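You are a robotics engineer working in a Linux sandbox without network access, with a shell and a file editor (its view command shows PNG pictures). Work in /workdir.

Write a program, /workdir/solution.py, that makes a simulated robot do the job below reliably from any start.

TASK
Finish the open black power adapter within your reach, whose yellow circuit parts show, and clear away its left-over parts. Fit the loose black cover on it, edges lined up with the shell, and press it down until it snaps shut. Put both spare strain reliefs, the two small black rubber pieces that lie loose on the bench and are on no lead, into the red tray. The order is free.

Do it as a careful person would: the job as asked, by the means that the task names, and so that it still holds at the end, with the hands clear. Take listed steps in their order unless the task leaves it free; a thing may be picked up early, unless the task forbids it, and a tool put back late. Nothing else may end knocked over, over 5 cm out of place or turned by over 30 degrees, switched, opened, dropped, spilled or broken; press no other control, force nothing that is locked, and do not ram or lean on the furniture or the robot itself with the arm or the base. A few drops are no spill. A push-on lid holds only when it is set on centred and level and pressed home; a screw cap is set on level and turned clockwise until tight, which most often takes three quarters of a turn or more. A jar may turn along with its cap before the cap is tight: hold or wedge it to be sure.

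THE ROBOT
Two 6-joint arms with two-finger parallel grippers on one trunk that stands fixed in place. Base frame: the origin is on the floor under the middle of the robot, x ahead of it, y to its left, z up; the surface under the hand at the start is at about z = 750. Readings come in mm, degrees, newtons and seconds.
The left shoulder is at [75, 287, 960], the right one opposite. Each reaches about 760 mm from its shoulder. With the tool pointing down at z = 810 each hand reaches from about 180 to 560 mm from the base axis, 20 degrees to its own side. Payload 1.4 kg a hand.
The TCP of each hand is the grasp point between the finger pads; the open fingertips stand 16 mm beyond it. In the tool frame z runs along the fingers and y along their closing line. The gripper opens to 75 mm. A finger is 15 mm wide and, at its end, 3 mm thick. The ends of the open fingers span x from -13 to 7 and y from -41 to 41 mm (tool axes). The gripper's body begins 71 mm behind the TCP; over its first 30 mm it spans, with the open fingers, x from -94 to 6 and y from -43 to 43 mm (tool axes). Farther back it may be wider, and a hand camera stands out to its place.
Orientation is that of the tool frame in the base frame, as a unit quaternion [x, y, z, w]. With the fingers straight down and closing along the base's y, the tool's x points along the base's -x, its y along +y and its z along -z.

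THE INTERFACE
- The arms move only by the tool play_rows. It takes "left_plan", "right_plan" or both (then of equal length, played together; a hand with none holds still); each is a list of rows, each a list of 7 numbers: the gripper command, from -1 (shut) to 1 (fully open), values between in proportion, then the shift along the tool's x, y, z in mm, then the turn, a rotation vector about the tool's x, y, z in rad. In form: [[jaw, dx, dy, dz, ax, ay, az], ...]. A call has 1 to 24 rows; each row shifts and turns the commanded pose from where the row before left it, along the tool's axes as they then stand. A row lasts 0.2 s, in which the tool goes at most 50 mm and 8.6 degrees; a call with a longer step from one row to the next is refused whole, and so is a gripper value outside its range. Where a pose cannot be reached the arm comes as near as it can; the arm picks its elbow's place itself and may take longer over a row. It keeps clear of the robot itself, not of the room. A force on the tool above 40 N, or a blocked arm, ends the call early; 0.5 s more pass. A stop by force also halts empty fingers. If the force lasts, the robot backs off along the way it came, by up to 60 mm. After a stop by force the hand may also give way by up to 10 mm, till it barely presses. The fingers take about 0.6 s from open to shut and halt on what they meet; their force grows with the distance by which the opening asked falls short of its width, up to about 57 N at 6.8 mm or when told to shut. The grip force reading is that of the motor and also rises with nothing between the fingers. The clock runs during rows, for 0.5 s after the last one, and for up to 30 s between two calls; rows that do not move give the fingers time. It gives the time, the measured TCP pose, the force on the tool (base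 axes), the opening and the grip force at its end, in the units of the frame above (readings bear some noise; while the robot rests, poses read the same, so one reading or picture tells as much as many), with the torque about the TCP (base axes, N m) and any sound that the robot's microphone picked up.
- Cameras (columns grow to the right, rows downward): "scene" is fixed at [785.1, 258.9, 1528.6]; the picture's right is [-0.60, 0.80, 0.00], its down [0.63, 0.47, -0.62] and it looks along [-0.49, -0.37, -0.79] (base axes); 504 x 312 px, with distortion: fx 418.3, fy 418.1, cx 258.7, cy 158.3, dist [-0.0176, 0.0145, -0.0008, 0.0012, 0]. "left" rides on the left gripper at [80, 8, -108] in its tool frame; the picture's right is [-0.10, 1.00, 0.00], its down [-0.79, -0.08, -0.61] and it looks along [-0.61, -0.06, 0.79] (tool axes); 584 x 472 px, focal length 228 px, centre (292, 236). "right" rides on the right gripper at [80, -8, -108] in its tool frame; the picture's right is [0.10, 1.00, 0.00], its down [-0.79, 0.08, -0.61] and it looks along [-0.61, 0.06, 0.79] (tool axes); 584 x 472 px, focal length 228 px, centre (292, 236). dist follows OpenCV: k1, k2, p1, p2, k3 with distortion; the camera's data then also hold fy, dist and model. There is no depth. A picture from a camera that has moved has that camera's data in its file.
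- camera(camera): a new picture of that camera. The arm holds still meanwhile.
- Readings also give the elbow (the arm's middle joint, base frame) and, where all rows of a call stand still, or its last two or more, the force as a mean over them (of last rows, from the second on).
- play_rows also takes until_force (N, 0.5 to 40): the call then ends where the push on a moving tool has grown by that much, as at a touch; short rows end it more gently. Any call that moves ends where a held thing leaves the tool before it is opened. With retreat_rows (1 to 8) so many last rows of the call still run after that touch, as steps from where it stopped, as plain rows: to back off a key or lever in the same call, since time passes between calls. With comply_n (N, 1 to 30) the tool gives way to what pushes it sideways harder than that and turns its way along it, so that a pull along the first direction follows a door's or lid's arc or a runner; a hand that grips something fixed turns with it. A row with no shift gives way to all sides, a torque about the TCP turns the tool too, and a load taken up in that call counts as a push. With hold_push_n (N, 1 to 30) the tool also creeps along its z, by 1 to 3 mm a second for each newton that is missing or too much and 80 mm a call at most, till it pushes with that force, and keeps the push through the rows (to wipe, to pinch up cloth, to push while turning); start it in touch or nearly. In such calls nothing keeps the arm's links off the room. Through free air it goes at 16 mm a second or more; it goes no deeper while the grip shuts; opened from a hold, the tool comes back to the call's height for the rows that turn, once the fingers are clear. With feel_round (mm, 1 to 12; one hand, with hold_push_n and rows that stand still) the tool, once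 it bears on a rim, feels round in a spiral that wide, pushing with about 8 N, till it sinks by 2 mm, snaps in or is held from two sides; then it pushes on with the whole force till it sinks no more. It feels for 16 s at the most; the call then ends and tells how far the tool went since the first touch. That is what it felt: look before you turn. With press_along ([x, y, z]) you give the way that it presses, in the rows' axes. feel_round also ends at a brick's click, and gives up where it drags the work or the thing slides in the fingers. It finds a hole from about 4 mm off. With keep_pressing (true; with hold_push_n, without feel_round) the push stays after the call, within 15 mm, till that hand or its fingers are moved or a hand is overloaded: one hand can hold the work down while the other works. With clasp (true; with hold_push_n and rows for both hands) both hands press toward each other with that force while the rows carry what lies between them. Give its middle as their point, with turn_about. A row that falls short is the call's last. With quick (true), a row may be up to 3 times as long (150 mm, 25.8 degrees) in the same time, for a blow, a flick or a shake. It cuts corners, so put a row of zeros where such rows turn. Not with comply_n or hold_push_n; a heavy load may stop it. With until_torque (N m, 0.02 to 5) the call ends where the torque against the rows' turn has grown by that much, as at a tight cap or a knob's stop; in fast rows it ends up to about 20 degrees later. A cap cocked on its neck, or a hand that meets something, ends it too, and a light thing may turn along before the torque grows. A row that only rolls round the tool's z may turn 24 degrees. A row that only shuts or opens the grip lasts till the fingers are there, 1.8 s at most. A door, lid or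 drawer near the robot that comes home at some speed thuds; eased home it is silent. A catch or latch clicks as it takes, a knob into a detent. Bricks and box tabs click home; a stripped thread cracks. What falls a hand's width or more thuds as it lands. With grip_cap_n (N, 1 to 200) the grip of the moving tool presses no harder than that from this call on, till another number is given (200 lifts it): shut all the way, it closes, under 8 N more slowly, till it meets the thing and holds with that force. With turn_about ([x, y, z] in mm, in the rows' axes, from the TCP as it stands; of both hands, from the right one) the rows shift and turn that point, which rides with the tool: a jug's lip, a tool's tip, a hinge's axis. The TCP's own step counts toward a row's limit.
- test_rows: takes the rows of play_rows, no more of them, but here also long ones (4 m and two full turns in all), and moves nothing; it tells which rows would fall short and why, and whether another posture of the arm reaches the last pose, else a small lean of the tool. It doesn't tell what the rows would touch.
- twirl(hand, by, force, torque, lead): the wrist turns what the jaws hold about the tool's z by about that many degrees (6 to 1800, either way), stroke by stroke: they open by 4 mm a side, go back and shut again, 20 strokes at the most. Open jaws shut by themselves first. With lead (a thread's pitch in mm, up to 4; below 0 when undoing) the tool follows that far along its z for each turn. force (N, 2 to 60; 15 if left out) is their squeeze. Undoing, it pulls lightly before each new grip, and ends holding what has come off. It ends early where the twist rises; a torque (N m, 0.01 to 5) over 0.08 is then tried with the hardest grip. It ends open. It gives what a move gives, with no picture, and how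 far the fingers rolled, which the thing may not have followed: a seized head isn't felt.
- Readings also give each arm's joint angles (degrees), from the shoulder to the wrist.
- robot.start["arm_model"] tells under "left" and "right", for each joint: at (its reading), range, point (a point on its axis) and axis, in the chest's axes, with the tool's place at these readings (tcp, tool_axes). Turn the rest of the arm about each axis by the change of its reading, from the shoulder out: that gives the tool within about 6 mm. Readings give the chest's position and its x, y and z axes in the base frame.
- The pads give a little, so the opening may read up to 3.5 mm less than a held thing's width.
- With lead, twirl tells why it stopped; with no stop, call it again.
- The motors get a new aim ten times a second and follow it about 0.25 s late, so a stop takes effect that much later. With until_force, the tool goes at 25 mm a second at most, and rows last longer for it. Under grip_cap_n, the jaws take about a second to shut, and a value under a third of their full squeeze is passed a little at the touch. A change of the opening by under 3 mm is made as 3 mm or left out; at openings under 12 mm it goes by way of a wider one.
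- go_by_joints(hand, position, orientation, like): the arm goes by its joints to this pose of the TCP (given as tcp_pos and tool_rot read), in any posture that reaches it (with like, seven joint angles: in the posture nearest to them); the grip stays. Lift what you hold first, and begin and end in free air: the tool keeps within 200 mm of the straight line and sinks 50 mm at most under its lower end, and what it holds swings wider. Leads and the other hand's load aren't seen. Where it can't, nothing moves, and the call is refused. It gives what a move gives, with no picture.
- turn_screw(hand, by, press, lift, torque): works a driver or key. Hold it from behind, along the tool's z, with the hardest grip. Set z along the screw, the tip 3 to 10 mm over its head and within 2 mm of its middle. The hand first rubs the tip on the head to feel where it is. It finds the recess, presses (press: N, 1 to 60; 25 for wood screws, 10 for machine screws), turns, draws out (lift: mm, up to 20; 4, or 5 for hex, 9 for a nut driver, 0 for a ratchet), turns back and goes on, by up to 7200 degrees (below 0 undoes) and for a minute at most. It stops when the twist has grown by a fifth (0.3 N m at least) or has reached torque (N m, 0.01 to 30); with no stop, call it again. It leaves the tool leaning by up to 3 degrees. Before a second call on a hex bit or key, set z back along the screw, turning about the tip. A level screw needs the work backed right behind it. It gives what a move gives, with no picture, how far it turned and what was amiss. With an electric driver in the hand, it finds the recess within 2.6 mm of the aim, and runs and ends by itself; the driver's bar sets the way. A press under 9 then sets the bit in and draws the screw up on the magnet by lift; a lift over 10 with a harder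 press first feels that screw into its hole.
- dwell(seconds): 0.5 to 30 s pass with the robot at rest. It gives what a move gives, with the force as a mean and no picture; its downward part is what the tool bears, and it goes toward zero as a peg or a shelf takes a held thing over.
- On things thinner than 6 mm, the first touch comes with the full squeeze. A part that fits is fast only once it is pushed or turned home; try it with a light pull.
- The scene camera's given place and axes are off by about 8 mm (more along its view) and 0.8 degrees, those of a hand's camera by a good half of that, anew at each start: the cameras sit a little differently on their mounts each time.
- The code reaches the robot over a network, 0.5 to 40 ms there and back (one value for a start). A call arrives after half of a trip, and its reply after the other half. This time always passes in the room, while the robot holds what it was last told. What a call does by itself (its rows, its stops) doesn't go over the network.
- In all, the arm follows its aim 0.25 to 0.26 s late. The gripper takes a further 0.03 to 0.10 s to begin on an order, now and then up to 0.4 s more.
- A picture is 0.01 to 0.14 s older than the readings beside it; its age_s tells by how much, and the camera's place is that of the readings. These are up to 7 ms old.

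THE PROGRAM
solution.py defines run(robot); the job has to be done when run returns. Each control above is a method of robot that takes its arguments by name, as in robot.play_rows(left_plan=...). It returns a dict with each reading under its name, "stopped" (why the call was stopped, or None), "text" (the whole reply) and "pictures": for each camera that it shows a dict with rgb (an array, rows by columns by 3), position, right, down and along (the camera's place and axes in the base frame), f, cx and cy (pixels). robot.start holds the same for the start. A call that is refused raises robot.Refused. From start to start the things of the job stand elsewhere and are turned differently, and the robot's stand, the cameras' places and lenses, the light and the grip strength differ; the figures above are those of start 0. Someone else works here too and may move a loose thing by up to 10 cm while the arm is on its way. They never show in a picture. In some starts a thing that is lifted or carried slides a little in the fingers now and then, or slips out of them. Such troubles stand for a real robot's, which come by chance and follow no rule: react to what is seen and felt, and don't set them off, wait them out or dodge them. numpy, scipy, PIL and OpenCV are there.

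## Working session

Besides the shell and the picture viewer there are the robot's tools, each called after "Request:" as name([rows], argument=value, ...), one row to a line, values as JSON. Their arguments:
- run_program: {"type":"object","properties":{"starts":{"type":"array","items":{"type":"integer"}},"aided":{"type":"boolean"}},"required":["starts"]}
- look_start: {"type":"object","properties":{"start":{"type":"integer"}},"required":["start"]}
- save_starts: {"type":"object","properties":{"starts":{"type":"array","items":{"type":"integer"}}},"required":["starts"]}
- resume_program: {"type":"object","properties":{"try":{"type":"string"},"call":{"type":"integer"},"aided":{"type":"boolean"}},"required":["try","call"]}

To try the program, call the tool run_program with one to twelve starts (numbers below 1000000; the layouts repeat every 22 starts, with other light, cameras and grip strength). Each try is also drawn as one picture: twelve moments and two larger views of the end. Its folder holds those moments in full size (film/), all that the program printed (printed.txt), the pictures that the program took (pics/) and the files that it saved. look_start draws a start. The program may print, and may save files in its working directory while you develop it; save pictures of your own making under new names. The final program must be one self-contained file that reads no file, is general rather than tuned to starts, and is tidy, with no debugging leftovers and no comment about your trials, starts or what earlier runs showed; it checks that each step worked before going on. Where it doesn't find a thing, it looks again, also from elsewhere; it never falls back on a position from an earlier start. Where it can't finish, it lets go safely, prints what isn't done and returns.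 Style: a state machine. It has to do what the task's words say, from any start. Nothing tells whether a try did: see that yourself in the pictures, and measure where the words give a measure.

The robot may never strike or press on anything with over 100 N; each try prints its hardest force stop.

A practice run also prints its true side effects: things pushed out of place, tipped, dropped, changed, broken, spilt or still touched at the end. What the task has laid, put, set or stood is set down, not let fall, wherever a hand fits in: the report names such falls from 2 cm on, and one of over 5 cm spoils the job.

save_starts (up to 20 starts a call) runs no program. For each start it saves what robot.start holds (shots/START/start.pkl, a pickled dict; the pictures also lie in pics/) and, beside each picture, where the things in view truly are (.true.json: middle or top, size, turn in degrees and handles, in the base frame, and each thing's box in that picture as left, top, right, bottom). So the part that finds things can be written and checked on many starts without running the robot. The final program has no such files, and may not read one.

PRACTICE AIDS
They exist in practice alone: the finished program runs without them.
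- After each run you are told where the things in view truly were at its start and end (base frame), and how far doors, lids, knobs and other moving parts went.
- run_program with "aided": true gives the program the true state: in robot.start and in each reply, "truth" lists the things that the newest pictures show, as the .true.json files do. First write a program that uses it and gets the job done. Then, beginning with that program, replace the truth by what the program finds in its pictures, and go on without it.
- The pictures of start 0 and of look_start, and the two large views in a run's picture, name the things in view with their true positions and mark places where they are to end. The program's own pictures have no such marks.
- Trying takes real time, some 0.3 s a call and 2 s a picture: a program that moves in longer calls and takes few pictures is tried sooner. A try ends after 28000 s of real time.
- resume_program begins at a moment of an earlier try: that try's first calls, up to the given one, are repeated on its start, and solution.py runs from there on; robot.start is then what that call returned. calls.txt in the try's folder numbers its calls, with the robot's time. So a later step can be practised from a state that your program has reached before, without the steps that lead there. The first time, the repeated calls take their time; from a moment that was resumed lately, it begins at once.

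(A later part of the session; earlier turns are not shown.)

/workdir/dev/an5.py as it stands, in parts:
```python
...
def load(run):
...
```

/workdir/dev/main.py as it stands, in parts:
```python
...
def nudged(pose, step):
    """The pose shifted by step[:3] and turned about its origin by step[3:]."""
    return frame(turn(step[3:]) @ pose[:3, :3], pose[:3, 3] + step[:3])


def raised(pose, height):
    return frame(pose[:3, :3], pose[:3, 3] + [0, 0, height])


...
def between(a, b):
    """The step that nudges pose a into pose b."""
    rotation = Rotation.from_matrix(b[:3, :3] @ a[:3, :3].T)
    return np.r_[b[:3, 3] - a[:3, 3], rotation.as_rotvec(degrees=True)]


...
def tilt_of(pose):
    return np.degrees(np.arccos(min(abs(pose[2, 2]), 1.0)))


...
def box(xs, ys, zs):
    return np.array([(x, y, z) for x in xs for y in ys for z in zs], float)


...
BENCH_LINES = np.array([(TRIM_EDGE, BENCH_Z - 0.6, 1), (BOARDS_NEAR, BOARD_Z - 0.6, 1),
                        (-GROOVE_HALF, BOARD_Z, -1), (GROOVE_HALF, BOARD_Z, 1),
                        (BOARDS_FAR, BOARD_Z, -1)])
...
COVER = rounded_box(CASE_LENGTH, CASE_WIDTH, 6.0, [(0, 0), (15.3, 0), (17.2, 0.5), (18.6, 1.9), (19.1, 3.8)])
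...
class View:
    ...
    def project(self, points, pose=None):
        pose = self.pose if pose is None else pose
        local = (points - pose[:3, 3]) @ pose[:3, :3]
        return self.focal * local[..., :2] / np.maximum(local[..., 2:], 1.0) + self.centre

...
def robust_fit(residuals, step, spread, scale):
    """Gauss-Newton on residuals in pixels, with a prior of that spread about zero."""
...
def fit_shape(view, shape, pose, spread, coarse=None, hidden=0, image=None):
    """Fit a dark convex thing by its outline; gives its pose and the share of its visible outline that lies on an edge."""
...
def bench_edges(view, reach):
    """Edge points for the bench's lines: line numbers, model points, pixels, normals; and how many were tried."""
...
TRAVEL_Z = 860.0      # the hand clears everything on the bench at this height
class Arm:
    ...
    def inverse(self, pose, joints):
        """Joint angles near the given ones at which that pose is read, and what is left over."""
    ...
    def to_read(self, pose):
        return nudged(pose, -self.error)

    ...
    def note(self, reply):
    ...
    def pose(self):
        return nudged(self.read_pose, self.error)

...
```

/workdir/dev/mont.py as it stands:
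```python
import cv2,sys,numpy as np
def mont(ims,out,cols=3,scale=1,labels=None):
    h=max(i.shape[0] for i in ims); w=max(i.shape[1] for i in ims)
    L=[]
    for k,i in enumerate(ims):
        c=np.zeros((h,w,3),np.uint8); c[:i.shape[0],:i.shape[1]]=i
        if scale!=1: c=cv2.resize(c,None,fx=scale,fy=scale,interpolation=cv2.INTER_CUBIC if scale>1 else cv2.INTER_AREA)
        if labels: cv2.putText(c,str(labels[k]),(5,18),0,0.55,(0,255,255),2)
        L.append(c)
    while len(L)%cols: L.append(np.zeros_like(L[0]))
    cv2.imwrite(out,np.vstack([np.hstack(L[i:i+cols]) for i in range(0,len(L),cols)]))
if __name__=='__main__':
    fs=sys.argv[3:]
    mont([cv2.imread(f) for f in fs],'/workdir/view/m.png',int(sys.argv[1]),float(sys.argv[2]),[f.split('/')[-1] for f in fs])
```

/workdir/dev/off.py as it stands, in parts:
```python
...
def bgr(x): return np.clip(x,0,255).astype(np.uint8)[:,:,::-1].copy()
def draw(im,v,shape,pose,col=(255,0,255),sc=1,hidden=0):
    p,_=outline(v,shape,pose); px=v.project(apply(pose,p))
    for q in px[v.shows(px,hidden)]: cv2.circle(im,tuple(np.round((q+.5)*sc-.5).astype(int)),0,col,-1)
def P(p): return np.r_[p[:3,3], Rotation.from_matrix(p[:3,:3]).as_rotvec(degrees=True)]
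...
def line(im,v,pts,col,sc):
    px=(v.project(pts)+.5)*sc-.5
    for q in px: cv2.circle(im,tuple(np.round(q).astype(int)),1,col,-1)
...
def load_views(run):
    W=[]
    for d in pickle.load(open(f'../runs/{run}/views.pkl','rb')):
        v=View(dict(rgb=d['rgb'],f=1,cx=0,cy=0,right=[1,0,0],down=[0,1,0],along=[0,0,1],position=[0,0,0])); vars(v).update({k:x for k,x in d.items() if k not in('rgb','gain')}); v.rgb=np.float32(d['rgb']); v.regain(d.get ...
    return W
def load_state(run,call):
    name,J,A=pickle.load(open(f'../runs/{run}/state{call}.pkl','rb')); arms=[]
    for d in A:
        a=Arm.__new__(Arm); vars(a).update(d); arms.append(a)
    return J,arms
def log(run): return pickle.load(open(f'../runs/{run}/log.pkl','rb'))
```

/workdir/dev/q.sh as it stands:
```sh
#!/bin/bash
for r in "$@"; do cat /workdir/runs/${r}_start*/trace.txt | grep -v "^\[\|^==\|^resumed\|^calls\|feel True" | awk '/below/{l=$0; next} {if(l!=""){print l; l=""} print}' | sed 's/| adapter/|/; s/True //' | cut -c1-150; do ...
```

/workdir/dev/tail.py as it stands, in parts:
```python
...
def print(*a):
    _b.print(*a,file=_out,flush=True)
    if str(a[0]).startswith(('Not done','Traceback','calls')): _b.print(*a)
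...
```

Request:
resume_program(try="058_start50", call=80, aided=true)

```text
start 50: the program ran to its end; ended at 174 s after 119 calls; force stops 0; side effects: none; picture: runs/069_start50/film.png
truly, at the start (base frame, mm): closed power adapter middle [489.0, 84.0, 772.0], turned -133.0 degrees; spare strain relief middle [359.0, 197.0, 754.0], turned 35.0 degrees; red reject tray middle [586.0, -67.0, 775.0], turned -144.0 degrees; spare strain relief middle [452.0, -46.0, 760.0], turned -60.0 degrees; white rag middle [220.0, -60.0, 762.0], its own corners [[306.0, -40.0, 760.0], [252.0, -66.0, 753.0], [191.0, -156.0, 758.0], [138.0, 30.0, 742.0]], 49% lying open; output lead middle [419.0, 170.0, 756.0]; strain relief middle [435.0, 112.0, 773.0], turned -133.0 degrees; white rag middle [366.0, -293.0, 764.0], its own corners [[446.0, -257.0, 755.0], [387.0, -282.0, 751.0], [265.0, -352.0, 753.0], [365.0, -171.0, 751.0]], 40% lying open; coiled lead middle [471.0, 250.0, 755.0], turned 47.0 degrees; plug lead middle [496.0, 296.0, 752.0]; adapter cover middle [559.0, 149.0, 765.0], turned -135.0 degrees; barrel plug middle [547.0, 330.0, 755.0], turned -135.0 degrees
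truly, at the end (base frame, mm): closed power adapter middle [495.0, 80.0, 772.0], turned -133.0 degrees; spare strain relief middle [359.0, 197.0, 754.0], turned 35.0 degrees; red reject tray middle [586.0, -67.0, 775.0], turned -144.0 degrees; spare strain relief middle [452.0, -46.0, 760.0], turned -60.0 degrees; adapter cover middle [495.0, 79.0, 785.0], turned -134.0 degrees; strain relief middle [442.0, 108.0, 773.0], turned -135.0 degrees; output lead middle [424.0, 167.0, 756.0]; coiled lead middle [471.0, 250.0, 755.0], turned 47.0 degrees; white rag middle [366.0, -293.0, 764.0], its own corners [[446.0, -257.0, 755.0], [387.0, -282.0, 751.0], [265.0, -352.0, 753.0], [365.0, -171.0, 751.0]], 40% lying open; plug lead middle [496.0, 296.0, 752.0]; barrel plug middle [547.0, 330.0, 755.0], turned -135.0 degrees; aluminium profile middle [707.0, -170.0, 770.0], turned -133.0 degrees; white rag middle [220.0, -60.0, 762.0], its own corners [[306.0, -40.0, 760.0], [252.0, -66.0, 753.0], [191.0, -156.0, 758.0], [138.0, 30.0, 742.0]], 49% lying open; blue parts bin middle [502.0, -502.0, 1285.0], turned -135.0 degrees; yellow earth lead middle [959.0, 33.0, 880.0]
calls 120 pictures 10
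```

Request:
resume_program(try="058_start50", call=80, aided=true)

```text
start 50: the program ran to its end; ended at 168 s after 111 calls; force stops 0; side effects: none; picture: runs/070_start50/film.png
truly, at the start (base frame, mm): closed power adapter middle [489.0, 84.0, 772.0], turned -133.0 degrees; spare strain relief middle [359.0, 197.0, 754.0], turned 35.0 degrees; red reject tray middle [586.0, -67.0, 775.0], turned -144.0 degrees; spare strain relief middle [452.0, -46.0, 760.0], turned -60.0 degrees; white rag middle [220.0, -60.0, 762.0], its own corners [[306.0, -40.0, 760.0], [252.0, -66.0, 753.0], [191.0, -156.0, 758.0], [138.0, 30.0, 742.0]], 49% lying open; output lead middle [419.0, 170.0, 756.0]; strain relief middle [435.0, 112.0, 773.0], turned -133.0 degrees; white rag middle [366.0, -293.0, 764.0], its own corners [[446.0, -257.0, 755.0], [387.0, -282.0, 751.0], [265.0, -352.0, 753.0], [365.0, -171.0, 751.0]], 40% lying open; coiled lead middle [471.0, 250.0, 755.0], turned 47.0 degrees; plug lead middle [496.0, 296.0, 752.0]; adapter cover middle [559.0, 149.0, 765.0], turned -135.0 degrees; barrel plug middle [547.0, 330.0, 755.0], turned -135.0 degrees
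truly, at the end (base frame, mm): closed power adapter middle [506.0, 73.0, 772.0], turned -134.0 degrees; spare strain relief middle [359.0, 197.0, 754.0], turned 35.0 degrees; red reject tray middle [586.0, -67.0, 775.0], turned -144.0 degrees; spare strain relief middle [452.0, -46.0, 760.0], turned -60.0 degrees; adapter cover middle [506.0, 73.0, 784.0], turned -134.0 degrees; strain relief middle [453.0, 103.0, 774.0], turned -138.0 degrees; output lead middle [432.0, 164.0, 757.0]; coiled lead middle [471.0, 250.0, 755.0], turned 47.0 degrees; plug lead middle [496.0, 296.0, 752.0]; white rag middle [366.0, -293.0, 764.0], its own corners [[446.0, -257.0, 755.0], [387.0, -282.0, 751.0], [265.0, -352.0, 753.0], [365.0, -171.0, 751.0]], 40% lying open; barrel plug middle [547.0, 330.0, 755.0], turned -135.0 degrees; aluminium profile middle [707.0, -170.0, 770.0], turned -133.0 degrees; white rag middle [220.0, -60.0, 762.0], its own corners [[306.0, -40.0, 760.0], [252.0, -66.0, 753.0], [191.0, -156.0, 758.0], [138.0, 30.0, 742.0]], 49% lying open; blue parts bin middle [502.0, -502.0, 1285.0], turned -135.0 degrees
calls 112 pictures 7
```

Request:
resume_program(try="058_start45", call=105, aided=true)

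```text
start 45: the program ran to its end; ended at 241 s after 181 calls; force stops 0; side effects: none; picture: runs/071_start45/film.png
truly, at the start (base frame, mm): closed power adapter middle [524.0, -22.0, 772.0], turned -133.0 degrees; spare strain relief middle [417.0, -7.0, 754.0], turned -98.0 degrees; red reject tray middle [634.0, -153.0, 775.0], turned 42.0 degrees; spare strain relief middle [453.0, -84.0, 760.0], turned 22.0 degrees; white rag middle [256.0, -166.0, 762.0], its own corners [[341.0, -146.0, 760.0], [287.0, -172.0, 753.0], [226.0, -262.0, 758.0], [174.0, -76.0, 742.0]], 49% lying open; output lead middle [455.0, 64.0, 756.0]; strain relief middle [471.0, 6.0, 773.0], turned -133.0 degrees; coiled lead middle [506.0, 144.0, 755.0], turned 47.0 degrees; white rag middle [401.0, -399.0, 764.0], its own corners [[482.0, -363.0, 755.0], [422.0, -388.0, 751.0], [301.0, -458.0, 753.0], [400.0, -277.0, 751.0]], 40% lying open; plug lead middle [531.0, 190.0, 752.0]; adapter cover middle [594.0, 43.0, 765.0], turned -135.0 degrees; barrel plug middle [583.0, 224.0, 755.0], turned -135.0 degrees
truly, at the end (base frame, mm): closed power adapter middle [538.0, -30.0, 772.0], turned -134.0 degrees; spare strain relief middle [417.0, -7.0, 754.0], turned -98.0 degrees; red reject tray middle [634.0, -153.0, 775.0], turned 42.0 degrees; spare strain relief middle [453.0, -84.0, 760.0], turned 22.0 degrees; adapter cover middle [538.0, -30.0, 784.0], turned -134.0 degrees; strain relief middle [485.0, -1.0, 773.0], turned -137.0 degrees; output lead middle [464.0, 59.0, 756.0]; coiled lead middle [506.0, 144.0, 755.0], turned 47.0 degrees; plug lead middle [531.0, 190.0, 752.0]; white rag middle [256.0, -166.0, 762.0], its own corners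 [[341.0, -146.0, 760.0], [287.0, -172.0, 753.0], [226.0, -262.0, 758.0], [174.0, -76.0, 742.0]], 49% lying open; barrel plug middle [583.0, 224.0, 755.0], turned -135.0 degrees; white rag middle [401.0, -399.0, 764.0], its own corners [[482.0, -363.0, 755.0], [422.0, -388.0, 751.0], [301.0, -458.0, 753.0], [400.0, -277.0, 751.0]], 40% lying open; aluminium profile middle [743.0, -276.0, 770.0], turned -133.0 degrees
calls 182 pictures 15
```

```bash
cd /workdir/dev; ./q.sh 069 070 071
```

```text
EXP 058_start50 drag_test(job,-1,share=1)
  #52 below rel [-0.9 -0.1 25.4  0.   0.  -0.1] shell (-17.4 105.5 757.0 y2.1)
  #55 on shell [-0.7 -1.1 23.1 -0.1 -1.1 -0.1] truth [-2.1  0.8 23.5] yaw 0 tilt 1 | [488.0, 84.0] -133 0
  grip 57.8
  #78 on shell [-0.5 -0.5 22.6 -0.3 -1.5 -0.3] truth [-1.4  0.  23.5] yaw 0 tilt 1 | [488.0, 84.0] -133 0
  touch 12 tip [-4.8 -2.8 40.8] F [-4.  -1.1  1.4] [] [-1.4  0.  23.5] yaw 0 tilt 1 | [488.0, 84.0] -133 0
  shove 0.3 tip [-4.2 -3.6 39.6] F [-1.5  0.6  6.6] [] [-1.4  0.  23.5] yaw 0 tilt 2 | [488.0, 84.0] -133 0
  shove 0.6 tip [ 9.7 -3.2 39.6] F [-4.5 -0.6  4. ] [] [ 1.4 -1.5 22.5] yaw -1 tilt 4 | [491.0, 83.0] -133 0
  shove 0.8 tip [25.4 -2.1 38.1] F [-1.5  0.1  2. ] [] [ 0.7 -0.7 19.5] yaw 0 tilt 0 | [495.0, 80.0] -133 0
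  shove 1.0 tip [34.1 -1.4 38.9] F [-1.3  0.8  1.7] [] [ 0.7 -0.7 19.5] yaw 0 tilt 0 | [495.0, 80.0] -133 0
  touch tip [34.2  0.4 38.4] F [-2.5 -1.7  0.4] [] [ 0.7 -0.7 20.5] yaw 0 tilt 2 | [495.0, 80.0] -133 0
  push 10 tip [34.1 -0.8 35.7] F [3.3 1.1 9.7] [] [ 0.7 -0.7 19.5] yaw 0 tilt 1 | [495.0, 80.0] -133 0
  push 20 tip [33.  -1.1 32.9] F [-4.9 -0.6 17.7] [] [ 0.7 -0.7 19.5] yaw 0 tilt 1 | [495.0, 80.0] -133 0
  push 25 tip [33.1 -2.4 31.9] F [-4.3 -0.6 22.6] [] [ 0.7 -0.7 19.5] yaw 0 tilt 1 | [495.0, 80.0] -133 0
  #119 on shell [ 8.8  1.1 18.4 -0.  -1.4 -0.6] truth [ 0.7 -0.7 19.5] yaw -1 tilt 0 | [495.0, 80.0] -133 0
EXP 058_start50 drag_test(job,-2.5,share=1)
  #43 below rel [-2.1 -0.1 25.6 -0.1  0.4  0. ] shell (-18.5 105.8 757.0 y2.1)
  #46 on shell [-1.7 -0.7 22.9  0.3 -1.6 -0. ] truth [-2.1  0.7 23.5] yaw 1 tilt 1 | [487.0, 85.0] -134 0
  grip 57.8
  #62 on shell [-4.8  0.6 23.6  0.3 -4.5  0.8] truth [-3.5 -0.6 23.5] yaw 1 tilt 1 | [489.0, 86.0] -134 0
  touch 9 tip [-9.5  0.1 40.3] F [ 0.7 -0.1  0.4] [] [-3.5 -0.6 23.5] yaw 1 tilt 1 | [489.0, 86.0] -134 0
  shove 0.3 tip [-8.5 -1.4 38.9] F [-2.1 -0.5  5.8] [] [-2.8  0.  23.5] yaw 1 tilt 1 | [489.0, 86.0] -134 0
  shove 0.6 tip [-3.  -0.6 39.5] F [-6.7 -1.2  4.7] [] [-2.1 -0.7 23.5] yaw 1 tilt 1 | [493.0, 84.0] -134 0
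  shove 0.8 tip [16.2  1.  37. ] F [-1.1  0.7  4.3] [] [ 0.7 -0.7 19.5] yaw 0 tilt 1 | [502.0, 77.0] -134 0
  shove 1.0 tip [29.5  1.4 37.9] F [-3.4 -0.3  2.2] [] [ 0.7 -0.7 19.5] yaw 0 tilt 1 | [506.0, 74.0] -134 0
  touch tip [29.1  2.7 38.3] F [-8.3 -2.8  0.8] [] [ 0.7 -0.7 19.5] yaw 0 tilt 1 | [506.0, 74.0] -134 0
  push 10 tip [28.9  1.4 35.8] F [-2.8 -0.1  8.4] [] [ 0.7 -0.7 19.5] yaw 0 tilt 1 | [506.0, 74.0] -134 0
  push 20 tip [28.4  0.3 33. ] F [-3.7 -0.4 18.6] [] [ 0.7 -0.7 19.5] yaw 0 tilt 1 | [506.0, 74.0] -134 0
   #106 play_rows: heard: snap
  push 25 tip [27.7  0.1 31.3] F [-3.  -0.3 21.7] ['snap'] [ 0.  -0.  18.5] yaw 0 tilt 0 | [506.0, 73.0] -134 0
  #111 on shell [22.1  3.3 16.7 -0.3 -1.4 -1.1] truth [ 0.  -0.  18.5] yaw 0 tilt 0 | [506.0, 73.0] -134 0
EXP 058_start45 drag_test(job,-1,bias=1.5,share=1)
  #105 below rel [-1.5 -0.2 25.5  0.2  0.2  0.1] shell (-19.5 -52.5 757.5 y2.0)
  #108 on shell [-0.6 -0.5 21.7  0.1 -2.6  0.1] truth [-1.4  0.  23.5] yaw 0 tilt 1 | [523.0, -21.0] -133 0
  grip 57.8
  #134 on shell [ 0.2 -0.4 21.8  0.  -1.7 -0.2] truth [-2.1 -0.7 23.5] yaw 1 tilt 1 | [524.0, -20.0] -134 0
  touch 30 tip [-4.1 -1.  42.2] F [6.6 0.8 0.2] [] [-2.1 -0.7 23.5] yaw 1 tilt 1 | [526.0, -21.0] -134 0
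  shove 0.3 tip [-5.1 -1.5 40.1] F [-2.6 -0.5  5.4] [] [-2.1 -0.7 23.5] yaw 1 tilt 1 | [526.0, -21.0] -134 0
  shove 0.6 tip [ 1.  -1.2 40.6] F [ 0.4 -1.2  5.3] [] [-1.4  0.  23.5] yaw 0 tilt 1 | [530.0, -24.0] -134 0
  shove 0.8 tip [ 8.3 -1.1 37.8] F [-4.1 -0.1  1.9] [] [ 0.   0.  19.5] yaw 0 tilt 0 | [531.0, -25.0] -134 0
  shove 1.0 tip [13.9 -0.2 38.3] F [-0.4  1.2  0.8] [] [ 0.7  0.7 19.5] yaw 0 tilt 0 | [533.0, -27.0] -134 0
  touch tip [19.1  1.3 38.9] F [1.8 0.7 0.7] [] [ 0.7  0.7 19.5] yaw 0 tilt 0 | [537.0, -30.0] -134 0
  push 10 tip [18.   1.  35.5] F [-0.4  0.4  8.1] [] [ 0.7  0.7 19.5] yaw 0 tilt 0 | [537.0, -30.0] -134 0
   #176 play_rows: heard: snap
  push 20 tip [16.3 -0.6 31.4] F [-3.9  0.1 17.9] ['snap'] [-0.   0.  18.5] yaw 0 tilt 0 | [537.0, -30.0] -134 0
  #181 on shell [13.8  1.5 14.6  2.2 -7.7  1.1] truth [ 0.  -0.  18.5] yaw 0 tilt 0 | [538.0, -30.0] -134 0
```

```bash
cd /workdir/dev; awk '/== grip_cover #313/,/== line_up_cover #421/' ../runs/058_start50/trace.txt | cut -c1-170; echo; head -22 ../runs/058_start49/trace.txt | cut -c1-170;  python3 - <<'E'
from off import *
L=log('058_start50')
for i in range(320,402):
    n,k,r=L[i]
    if n=='camera': print(i,[(t['name'][:7],t['centre'],t['yaw']) for t in r['truth'] if 'adapter' in t['name']])
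E
```

```text
== grip_cover #313
  #318 on shell [ 0.3  2.7 22.2 -5.9 -4.9 -0.5] truth [ 0.7  0.7 23.5] yaw 0 tilt 7 | adapter [489.0, 85.0] -133 0
  #320 on shell [ 1.   2.3 21.9 -6.3 -4.1 -0.6] truth [ 0.7  0.7 23.5] yaw 0 tilt 7 | adapter [489.0, 85.0] -133 0
  grip 58.5
== lay_cover_aside #330
  feel True tip z 763.0
== find_adapter #369
== tuck_wire #373
  shell (-12.9 97.7 756.0 y7.9) tip [-43.5 -31.5  42.6] wire 1.30 [[-33, -23, 20], [-40, -27, 21]]
  shell (-12.6 97.5 756.0 y8.0) tip [-45.2 -31.   23.8] wire 1.26 [[-33, -23, 20], [-40, -27, 21]]
  shell (-12.6 96.7 756.0 y7.8) tip [-43.5 -30.6  22.8] wire 1.42 [[-33, -23, 20], [-40, -27, 21]]
  shell (-12.7 96.6 756.0 y7.6) tip [-43.3 -30.7  22.9] wire 1.37 [[-33, -23, 20], [-40, -27, 21]]
  shell (-12.7 95.9 756.0 y7.7) tip [-44.9 -31.2  40.9] wire 0.15 [[-31, -14, 9], [-48, -16, 17]]
== grip_cover #401
  grip 57.4
== line_up_cover #421

== find_adapter #4
  mount True [-1.6 -4.1 -0.1]
== tuck_wire #11
  shell (-15.7 -11.2 756.0 y1.8) tip [-47.2 -30.8  43.8] wire 0.69 [[-33, -25, 19], [-39, -28, 22]]
  shell (-15.6 -10.5 756.0 y1.7) tip [-47.3 -31.4  26.5] wire 0.68 [[-33, -25, 19], [-39, -28, 22]]
  shell (-15.8 -9.0 756.0 y1.8) tip [-46.1 -32.   22.7] wire 0.83 [[-33, -25, 19], [-39, -28, 22]]
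  shell (-15.3 -8.7 756.0 y1.5) tip [-43.  -31.2  20.2] wire 0.85 [[-33, -25, 19], [-39, -28, 22]]
  no shell #69
== find_adapter #69
  no cover #73
== tuck_wire #75
  shell (-15.0 -4.5 756.0 y-1.8) tip [-47.5 -31.   45.3] wire 0.75 [[-34, -25, 19], [-40, -28, 21]]
  shell (-14.3 -5.7 756.0 y-2.4) tip [-47.4 -30.3  20.8] wire 0.70 [[-34, -25, 19], [-40, -28, 21]]
  shell (-13.9 -5.2 756.0 y-2.7) tip [-44.4 -31.5  19.4] wire 0.90 [[-33, -24, 19], [-40, -27, 21]]
  shell (-13.9 -4.0 756.0 y-2.4) tip [-43.4 -31.9  19.2] wire 0.88 [[-33, -24, 19], [-40, -27, 21]]
  shell (-12.8 1.6 756.0 y-4.7) tip [-43.8 -39.7  41.7] wire 0.87 [[-33, -24, 19], [-40, -28, 21]]
== tuck_wire #116
  shell (-12.1 1.8 756.0 y-5.4) tip [-46.4 -32.2  39.9] wire 0.77 [[-33, -24, 19], [-40, -28, 21]]
  shell (-11.9 1.7 756.0 y-5.5) tip [-44.6 -30.9  24.7] wire 0.84 [[-33, -24, 19], [-40, -28, 21]]
  no shell #149
== find_adapter #149
  no cover #153
320 [('closed ', [489.0, 85.0, 772.0], -133.0), ('adapter', [490.0, 85.0, 789.0], -133.0)]
373 [('closed ', [485.0, 76.0, 772.0], -127.0), ('adapter', [551.0, 128.0, 765.0], -119.0)]
377 [('closed ', [485.0, 76.0, 772.0], -127.0), ('adapter', [551.0, 128.0, 765.0], -119.0)]
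379 [('closed ', [485.0, 76.0, 772.0], -127.0), ('adapter', [551.0, 128.0, 765.0], -119.0)]
389 [('closed ', [485.0, 76.0, 772.0], -127.0), ('adapter', [551.0, 128.0, 765.0], -119.0)]
395 [('closed ', [485.0, 76.0, 772.0], -127.0), ('adapter', [551.0, 128.0, 765.0], -119.0)]
397 [('closed ', [485.0, 76.0, 772.0], -127.0), ('adapter', [551.0, 128.0, 765.0], -119.0)]
401 [('closed ', [485.0, 76.0, 772.0], -127.0), ('adapter', [551.0, 128.0, 765.0], -119.0)]
```

```bash
cd /workdir/dev; awk '/== lay_cover_aside #138/,/== grip_cover #209/' ../runs/058_start50/trace.txt | cut -c1-170; python3 - <<'E'
from off import *
run='058_start50'; L=log(run); J,A=load_state(run,330); arm=A[0]; sh=J['shell']
print(P(J['cover_place']),P(sh))
for i in range(330,373):
    n,k,r=L[i]
    if n=='camera': print(i,'cam'); continue
    arm.note(r); rows=np.array(k['left_plan'])
    if i<336 or i%3==0 or len(rows)>1 or i>364: print(i,len(rows),'cover',P(inv(sh)@arm.pose@J['held']),'F',arm.force,arm.opening,(r['stopped'] or '')[:60])
E
```

```text
== lay_cover_aside #138
  feel True tip z 763.0
== find_adapter #175
== tuck_wire #179
  shell (-17.4 106.3 757.0 y2.2) tip [-44.1 -32.1  40.3] wire 0.16 [[-32, -14, 9], [-49, -17, 17]]
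  shell (-17.3 106.0 757.0 y2.0) tip [-45.1 -31.4  24.9] wire 0.06 [[-32, -14, 9], [-49, -17, 17]]
  shell (-17.1 105.5 757.0 y2.2) tip [-45.6 -31.3  20.4] wire 0.12 [[-32, -14, 9], [-49, -17, 17]]
  shell (-17.3 105.3 757.0 y2.0) tip [-43.  -31.1  20.4] wire 0.05 [[-32, -14, 9], [-49, -17, 17]]
  shell (-16.9 104.8 757.0 y2.2) tip [-44.  -30.7  40.7] wire 0.09 [[-32, -14, 9], [-49, -17, 17]]
== grip_cover #209
[ -7.3 203.9 756.    0.    0.    0.4] [-17.1 104.5 757.    0.    0.    2.2]
330 3 cover [ 0.2  2.9 21.4  0.4 -4.7 -0.4] F [-4.2 -0.9  0. ] 58.5 
331 1 cover [-0.3  3.4 22.5  0.3 -4.7 -0.3] F [ 8.6  0.8 -3. ] 58.5 
332 1 cover [-0.6  1.8 23.4  0.3 -4.5 -0.5] F [ 2.4  0.6 -3.5] 58.5 
333 1 cover [ 1.4  2.7 28.2  0.5 -5.1 -0.4] F [ 3.   0.1 -1.6] 58.5 
334 1 cover [ 0.3  2.2 27.8  0.5 -4.8 -0.5] F [-2.4 -1.4 -1.5] 58.5 
335 1 cover [ 0.5  2.8 29.7  0.4 -4.8 -0.4] F [ 0.1 -0.4 -2.8] 58.5 
336 1 cover [-0.4  2.  29.2  0.4 -4.5 -0.5] F [-5.2 -1.  -1.3] 58.5 
339 1 cover [-0.9  2.5 30.5  0.4 -4.4 -0.4] F [ 4.   1.3 -0.4] 58.3 
342 1 cover [-0.6  1.7 32.7  0.2 -4.4 -0.5] F [-1.4 -0.6 -1.7] 58.3 
345 1 cover [ 1.   2.9 36.   0.3 -4.5 -0.4] F [ 3.2  0.9 -1.3] 58.5 
348 1 cover [ 1.1  2.6 36.2  0.3 -4.5 -0.4] F [ 0.7  1.1 -1. ] 58.5 
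351 1 cover [-0.6  2.1 36.7  0.1 -4.1 -0.4] F [ 3.9  2.1 -0.1] 58.5 
354 1 cover [ 0.9  3.1 36.2  0.2 -4.4 -0.4] F [-5.8 -2.4 -0.6] 58.3 
357 1 cover [-1.4  1.8 36.   0.3 -3.9 -0.5] F [-1.8 -0.2 -0.6] 58.3 
360 1 cover [-0.2  2.8 36.5  0.2 -4.2 -0.4] F [-0.7  0.1 -0.5] 58.3 
361 2 cover [-1.1  2.8 43.5  0.1 -3.8 -0.1] F [10.3  3.3 -1.8] 58.3 
362 7 cover [16.7 97.9 45.3  0.  -0.6 -1.9] F [-8.8 -5.5 -0.4] 58.3 
363 3 cover [13.1 97.   7.9 -0.2  0.1 -1.8] F [ 8.3  4.2 -0.7] 58.3 
365 1 cover [14.  98.2  0.8  0.   0.1 -1.8] F [4.5 1.1 0.6] 58.3 
366 1 cover [14.1 98.5  0.3  0.1 -0.  -2.1] F [10.3  4.4  3.7] 58.2 
367 1 cover [13.9 98.3 -0.2  0.1  0.1 -1.8] F [-1.3 -0.9  5.2] 58.2 
368 1 cover [14.6 97.1  1.   0.2 -0.  -1.9] F [-3.  -1.9  0.7] 58.2 
369 3 cover [14.9 97.3  1.6  0.2 -0.1 -1.9] F [-3.3 -1.9  0.3] 75.0 
370 3 cover [15.  97.4  1.6  0.2 -0.1 -1.9] F [-3.7 -2.3  0.3] 75.0 
371 7 cover [-42.1  70.1  -4.3  -7.4  13.8  -2.3] F [6.1 3.3 2. ] 75.0 
372 12 cover [-21.8  -6.9 104.    0.5  -3.1  15.9] F [7.4 2.5 1.1] 75.0 
```

```bash
cd /workdir/dev; python3 - <<'E'
from off import *
run='058_start50'; L=log(run); J,A=load_state(run,369); arm=A[0]; sh=J['shell']
print(arm.joints,arm.aim,P(arm.pose),tilt_of(arm.pose))
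goal=raised(arm.pose,TRAVEL_Z-arm.pose[2,3]); print(arm.inverse(arm.to_read(goal),arm.joints))
for i in (370,371,372):
    n,k,r=L[i]; arm.note(r); print(np.array(k['left_plan']),arm.joints,P(arm.pose),[l for l in r['text'].split('\n')[19:]])
print(arm.limits)
E
```

```text
[ 18.4  71.5  36.2  61.6  85.9 -29.9] [ 18.3  71.7  36.2  61.6  85.9 -29.9] [ -9.1 202.3 780.4  -0.3 171.1   0.3] 8.907830642318304
(array([ 18.4,  83.5,  16. ,  88. ,  85.9, -29.9]), np.float64(40.53442215916669))
[[1. 0. 0. 0. 0. 0. 0.]
 [1. 0. 0. 0. 0. 0. 0.]
 [1. 0. 0. 0. 0. 0. 0.]] [ 18.4  71.5  36.2  61.6  85.9 -29.9] [ -9.  202.3 780.4  -0.3 171.1   0.3] ["left joints allow a turn about the tool's z of: [90.0, -150.0]", 'chest position: [0.1, 0.1, 959.9]', 'chest axes: [[1.0, 0.0, 0.0], [0.0, 1.0, 0.0], [0.0, 0.0, 1.0]]']
[[ 1.   8.3 -5.  -0.2  0.   0.  -0. ]
 [ 1.   8.3 -5.   0.2  0.   0.  -0. ]
 [ 1.   8.3 -5.   0.7  0.   0.  -0. ]
 [ 1.   8.2 -4.9  1.1  0.   0.  -0. ]
 [ 1.   8.2 -4.9  1.6  0.   0.  -0. ]
 [ 1.   8.1 -4.8  2.   0.   0.  -0. ]
 [ 1.   8.  -4.8  2.5  0.   0.  -0. ]] [ 18.6  79.4  23.3  82.4  86.  -30.1] [ -59.8  176.   774.4    0.6 -174.8   11.7] ['chest axes: [[1.0, 0.0, 0.0], [0.0, 1.0, 0.0], [0.0, 0.0, 1.0]]']
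[[  1.   -7.   -4.6 -11.2  -0.   -0.   -0. ]
 [  1.   -6.2  -5.2 -11.   -0.   -0.   -0. ]
 [  1.   -5.4  -5.7 -10.8  -0.   -0.   -0. ]
 [  1.   -4.5  -6.2 -10.6  -0.   -0.   -0. ]
 [  1.   -3.6  -6.6 -10.4  -0.   -0.   -0. ]
 [  1.   -2.7  -6.9 -10.2  -0.   -0.   -0. ]
 [  1.   -1.8  -7.1 -10.   -0.   -0.   -0. ]
 [  1.   -0.8  -7.3  -9.8  -0.   -0.   -0. ]
 [  1.    0.1  -7.3  -9.5  -0.   -0.   -0. ]
 [  1.    1.   -7.3  -9.3  -0.   -0.   -0. ]
 [  1.    1.9  -7.3  -9.1  -0.   -0.   -0. ]
 [  1.    2.8  -7.1  -8.9  -0.   -0.   -0. ]] [27.7 39.6 72.3 53.3 90.1 -3.2] [-42.8  95.4 882.6 -26.4 166.1   2.9] ['chest axes: [[1.0, 0.0, 0.0], [0.0, 1.0, 0.0], [0.0, 0.0, 1.0]]']
[[-148.  173.]
 [ -88.  118.]
 [   2.  175.]
 [ -88.   88.]
 [   2.  178.]
 [-118.  118.]]
```

```bash
cd /workdir/dev; cat > t66.py <<'E'
from off import *
ims=[];lab=[]
for a in sys.argv[1:]:
    run,c=a.split(':'); J,A=load_state(run,int(c)); v=[v for v in load_views(run) if v.call==int(c)][0]
    cov,s=fit_shape(v,COVER,J['cover'],[5,5,5,0.5,1,3],[2,3,1,0,0,1])
    print(a,P(J['cover']),P(cov),round(s,2),P(A[0].pose@J['held']),v.placed)
    im=cv2.resize(bgr(v.rgb*1.3),None,fx=2,fy=2); draw(im,v,COVER,cov,sc=2); draw(im,v,COVER,J['cover'],(0,255,0),sc=2); ims.append(im); lab.append(a)
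mont(ims,'../view/m.png',2,0.7,lab)
E
python3 t66.py 058_start45:89 058_start49:645
```

```text
058_start45:89 [-12.8  44.1 756.    0.    0.   -0. ] [-14.9  42.9 756.   -0.1  -0.7  -0.4] 0.61 [-14.9  42.9 756.   -0.1  -0.7  -0.4] True
058_start49:645 [ -9.   87.9 756.    0.    0.  -11.5] [-11.2  84.7 759.4   0.1   2.  -11.3] 0.96 [-11.2  84.7 759.4   0.1   2.  -11.3] True
```

View /workdir/view/m.png

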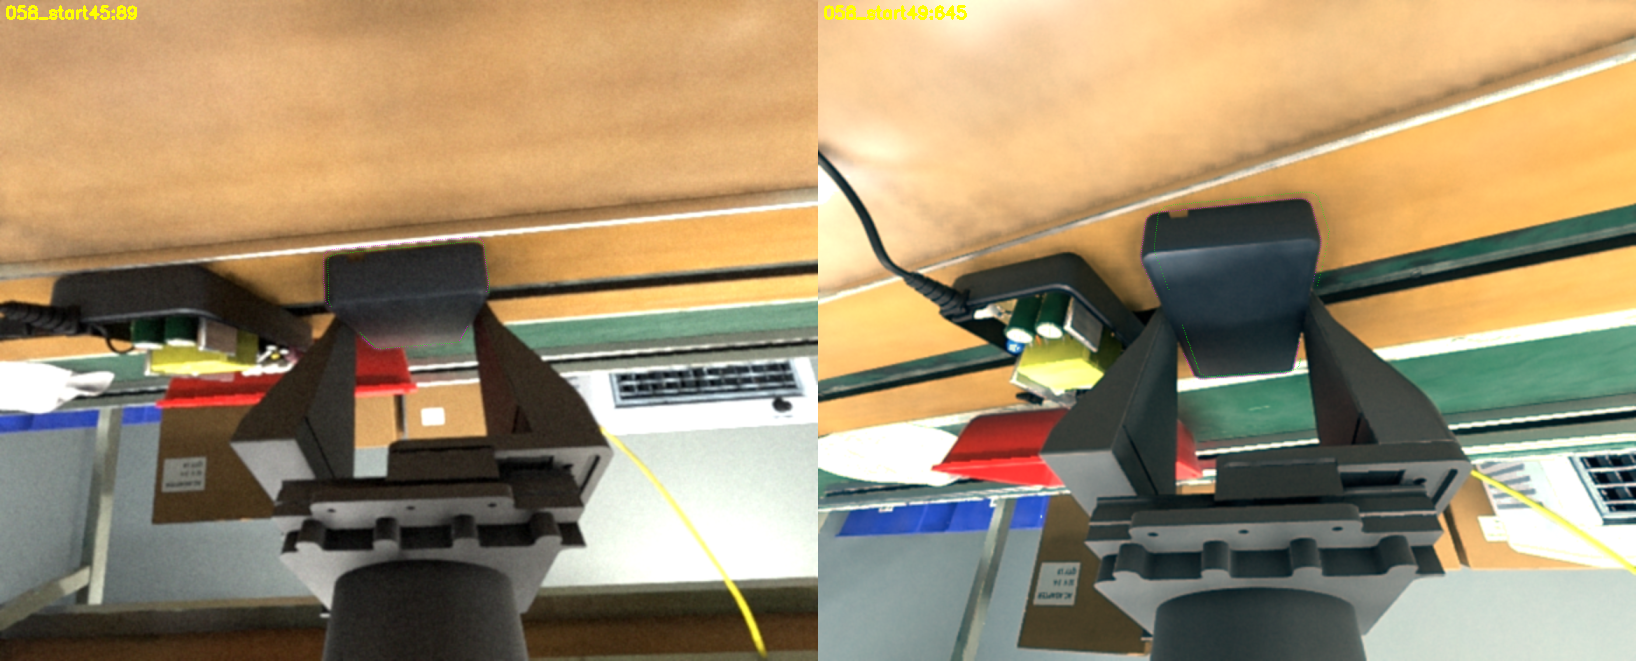

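```bash
cd /workdir/dev; cat > t67.py <<'E'
from off import *
import glob,re
def grips(run):
    return [int(m) for m in re.findall(r'== line_up_cover #(\d+)',open(f'../runs/{run}/trace.txt').read())][:1]
def fit_bench2(view,tool,mount,spread,gs):
    step=np.zeros(7)
    for reach in (4,2,2):
        view.pose=nudged(tool,step[:6])@mount
        lines,points,edges,normals,tried=bench_edges(view,reach)
        def res(t): return np.sum((view.project(points,nudged(tool,t[:6])@mount)-edges)*normals,axis=1)-t[6]
        step=robust_fit(res,step,np.r_[spread,gs],reach/2.5)
    r=res(step); view.pose=nudged(tool,step[:6])@mount
    return nudged(tool,step[:6]),step[6],[(int((lines==k).sum()),round(float(np.median(r[lines==k])),2)) if (lines==k).any() else None for k in range(5)]
for run in '054_start45 054_start46 054_start47 054_start48 054_start49 054_start50 058_start45 058_start49 058_start50 058_start51 058_start52 058_start54'.split():
    if not grips(run): continue
    c=grips(run)[0]; J,A=load_state(run,c); W=load_views(run); v=[v for v in W if v.call==c][0]; mount=A[0].mount
    out=[]
    for gs in (1e-3,2):
        tool,g,R=fit_bench2(v,v.tool,mount,np.array([6,0,6,2,2,2.]),gs)
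        cov,s=fit_shape(v,COVER,J['cover'],[5,5,5,0.5,3,3],[2,3,1,0,0,1]); out.append('g%.2f z%.1f p%.1f'%(g,cov[2,3]-756,P(cov)[4]))
        if gs<1: R0=R
    print(run,'lean %d'%tilt_of(tool),out,R0,'first g',[round(float(fit_bench2(w,w.tool,inv(w.tool)@w.pose,np.array([6,0,6,2,2,2.]),2)[1]),2) for w in W[:4]])
E
python3 t67.py
```

```text
054_start45 lean 40 ['g0.00 z3.2 p-0.5', 'g0.25 z1.1 p-0.6'] [None, (67, 0.01), (46, 0.16), (57, 0.37), (58, 0.09)] first g [0.24, 0.24, 0.29, 0.22]
054_start46 lean 31 ['g0.00 z1.3 p-0.2', 'g0.11 z1.3 p-0.2'] [None, (65, 0.04), (50, 0.05), (59, 0.13), (61, 0.06)] first g [0.03, 0.01, -0.01, -0.05]
054_start47 lean 28 ['g0.00 z0.3 p-0.0', 'g0.20 z0.5 p-0.1'] [None, (63, 0.04), (56, 0.15), (58, 0.25), (71, 0.05)] first g [0.21, 0.14, 0.2, 0.14]
054_start48 lean 10 ['g-0.00 z0.1 p0.0', 'g-0.00 z0.1 p-0.0'] [None, (70, -0.0), (57, -0.01), (51, -0.02), (75, 0.02)] first g [0.11, 0.08, 0.08, 0.07]
054_start50 lean 19 ['g-0.00 z1.1 p0.1', 'g-0.07 z1.0 p0.1'] [None, (62, 0.03), (60, -0.05), (53, -0.05), (48, -0.01)] first g [-0.06, -0.1, -0.1, -0.13]
058_start45 lean 40 ['g0.00 z2.0 p-0.9', 'g0.27 z2.3 p-1.0'] [None, (68, -0.01), (46, 0.07), (56, 0.43), (58, 0.14)] first g [0.25, 0.28, 0.22, 0.22]
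058_start49 lean 19 ['g0.00 z3.3 p2.0', 'g0.23 z3.5 p2.0'] [None, (83, 0.12), (66, 0.29), (66, 0.25), (72, 0.18)] first g [0.32, 0.24, 0.3, 0.29]
058_start50 lean 19 ['g-0.00 z1.0 p0.3', 'g-0.07 z0.9 p0.3'] [None, (63, -0.01), (61, -0.07), (50, -0.04), (48, -0.03)] first g [-0.02, -0.09, -0.09, -0.12]
058_start51 lean 31 ['g0.00 z1.1 p-0.1', 'g0.26 z1.2 p-0.2'] [None, (67, 0.01), (54, 0.31), (66, 0.33), (60, 0.1)] first g [0.18, 0.21, 0.2, 0.14]
058_start52 lean 12 ['g-0.00 z1.8 p0.3', 'g-0.14 z1.7 p0.3'] [None, (67, -0.0), (53, -0.1), (48, -0.23), (56, -0.04)] first g [-0.04, -0.06, -0.05, -0.09]
058_start54 lean 25 ['g0.00 z0.6 p0.1', 'g0.16 z0.7 p0.0'] [None, (62, 0.01), (54, 0.1), (53, 0.17), (43, 0.08)] first g [0.18, 0.13, 0.19, 0.11]
```

```bash
cd /workdir/dev; python3 - <<'E'
from off import *
import glob
for s in sorted(map(int,__import__('os').listdir('../shots')))[:200]:
    p=pickle.load(open(f'../shots/{s}/start.pkl','rb'))['pictures']
    if s in range(44,56) or 'dist' in p['left'] or 'dist' in p['right'] or 'dist' not in p['scene']: print(s,[(c,p[c]['rgb'].shape[:2],round(p[c]['f'],1),round(p[c]['cx'],1),round(p[c]['cy'],1),p[c].get('dist') is not None) for c in ('left','right','scene')])
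L=log('058_start49'); p=L[0][2]['pictures']['left']; print({k:v for k,v in p.items() if k!='rgb'})
E
```

```text
49 [('left', (472, 584), 227.6, 292.0, 236.0, False), ('right', (472, 584), 227.6, 292.0, 236.0, False), ('scene', (312, 504), 418.3, 258.7, 158.3, True)]
{'position': array([ 233.8,  119. , 1099.1]), 'right': array([ 0.1,  1. , -0. ]), 'down': array([ 0.8, -0.1,  0.6]), 'along': array([ 0.6, -0.1, -0.8]), 'f': 227.6, 'cx': 292.0, 'cy': 236.0, 'age_s': 0.043}
```

```bash
cd /workdir/dev; ls ../shots | tr '\n' ' '; python3 - <<'E'
from off import *
run='058_start49'; W=load_views(run); L=log(run)
J,A=load_state(run,75); arm=A[0]
print(between(arm.nominal_mount,arm.mount))
for v in W[:24]:
    # nearest reply before
    i=v.call-1
    while L[i][0]=='camera': i-=1
    arm.note(L[i][2]); print(v.call,v.placed,'lean %d z %d'%(tilt_of(v.tool),v.tool[2,3]-756),'err',between(arm.read_pose,v.tool))
E
```

```text
0 1 10 100 101 102 103 104 105 106 107 108 109 11 110 111 112 113 114 115 116 117 118 119 12 120 121 122 123 124 125 126 127 128 129 13 130 131 132 133 134 135 136 137 138 139 14 140 141 142 143 144 145 146 147 148 149 15 150 151 152 153 154 155 156 157 158 16 17 18 19 2 20 21 22 23 24 25 26 27 28 29 3 30 31 32 33 34 35 36 37 38 39 4 49 5 6 7 8 9 [-1.6 -4.1 -0.1  0.   0.   0. ]
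7 True lean 2 z 132 err [5.9 0.  3.9 1.  4.7 0.4]
9 True lean 15 z 120 err [ 7.6  0.  -0.6 -0.   4.9  0.6]
11 True lean 7 z 126 err [ 6.9  0.  -3.1  1.5  5.1  0.3]
15 True lean 6 z 90 err [ 3.3  0.  -2.8  1.   4.7  0.5]
17 True lean 5 z 60 err [-0.1  0.   0.7  1.1  4.8  0.7]
22 True lean 5 z 42 err [-2.   0.   2.7  0.9  5.3  0.4]
52 True lean 5 z 39 err [-4.   0.   4.3  1.2  5.9  0.6]
65 True lean 6 z 36 err [-3.3  0.   3.6  1.   6.   0.2]
69 True lean 5 z 55 err [-2.5  0.   3.6  0.9  6.1  0.2]
73 True lean 15 z 124 err [0.6 0.  4.3 1.  6.7 0.7]
75 True lean 1 z 128 err [4.8 0.  3.9 1.1 5.2 0.3]
79 True lean 5 z 87 err [1.8 0.  0.2 1.4 5.6 0.8]
81 True lean 5 z 61 err [-1.4  0.   5.5  1.   5.8  0.2]
89 True lean 5 z 37 err [-3.7  0.   4.2  0.7  6.   0.2]
104 True lean 6 z 36 err [-3.3  0.   3.6  0.8  5.9  0.3]
112 True lean 6 z 35 err [-3.2  0.   2.9  0.9  5.9  0.2]
116 True lean 5 z 58 err [-2.9  0.   5.1  1.   6.2  0.5]
121 True lean 8 z 92 err [-0.8  0.   7.3  0.8  7.1  0.3]
123 True lean 9 z 56 err [-3.9  0.   6.4  1.   6.7  0.5]
130 True lean 9 z 41 err [-5.4  0.   5.7  1.   6.6  0.7]
149 True lean 9 z 38 err [-5.3  0.   4.9  1.   6.4  0.7]
153 True lean 15 z 123 err [1.2 0.  4.4 0.8 7.2 0.6]
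155 True lean 1 z 131 err [5.7 0.  4.9 0.9 5.8 0.3]
159 True lean 9 z 84 err [1.5 0.  0.1 1.3 5.5 1.1]
```

```bash
cd /workdir/dev; cat > t68.py <<'E'
from off import *
run=sys.argv[1]; W=load_views(run); calls=list(map(int,sys.argv[2:])); ims=[]
for v in W:
    if v.call not in calls: continue
    lines,points,edges,normals,tried=bench_edges(v,3)
    r=np.sum((v.project(points)-edges)*normals,axis=1)
    print(v.call,'cam',v.pose[:3,3],[(int((lines==k).sum()),round(float(np.median(r[lines==k])),2),round(float(np.std(r[lines==k])),2)) if (lines==k).any() else None for k in range(5)])
    im=cv2.resize(bgr(v.rgb),None,fx=2,fy=2)
    for k,(x,z,_) in enumerate(BENCH_LINES): line(im,v,box([x],v.middle+np.arange(-300,300,12),[z]),(255,0,255),2)
    ims.append(im[:640])
mont(ims,'../view/m.png',2,0.75,[str(c) for c in calls])
E
python3 t68.py 058_start49 9 73 17 65
```

```text
9 cam [-171.1   69.9  958. ] [(50, 0.03, 0.22), (126, -0.5, 1.02), (98, 0.15, 0.09), (91, 0.47, 0.49), (96, 0.05, 0.74)]
17 cam [-148.2   -5.9  914.9] [None, (98, -0.6, 1.2), (72, 0.03, 0.21), (79, 0.39, 0.61), (90, 0.12, 0.75)]
65 cam [-144.8   -2.4  890.2] [None, (96, 0.08, 0.95), (58, 0.21, 0.51), (61, 0.17, 0.69), (81, -0.11, 1.11)]
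73 cam [-151.5  -31.8  963.2] [None, (101, 0.16, 0.86), (95, 0.02, 0.49), (102, 0.16, 0.27), (134, 0.06, 0.84)]
```

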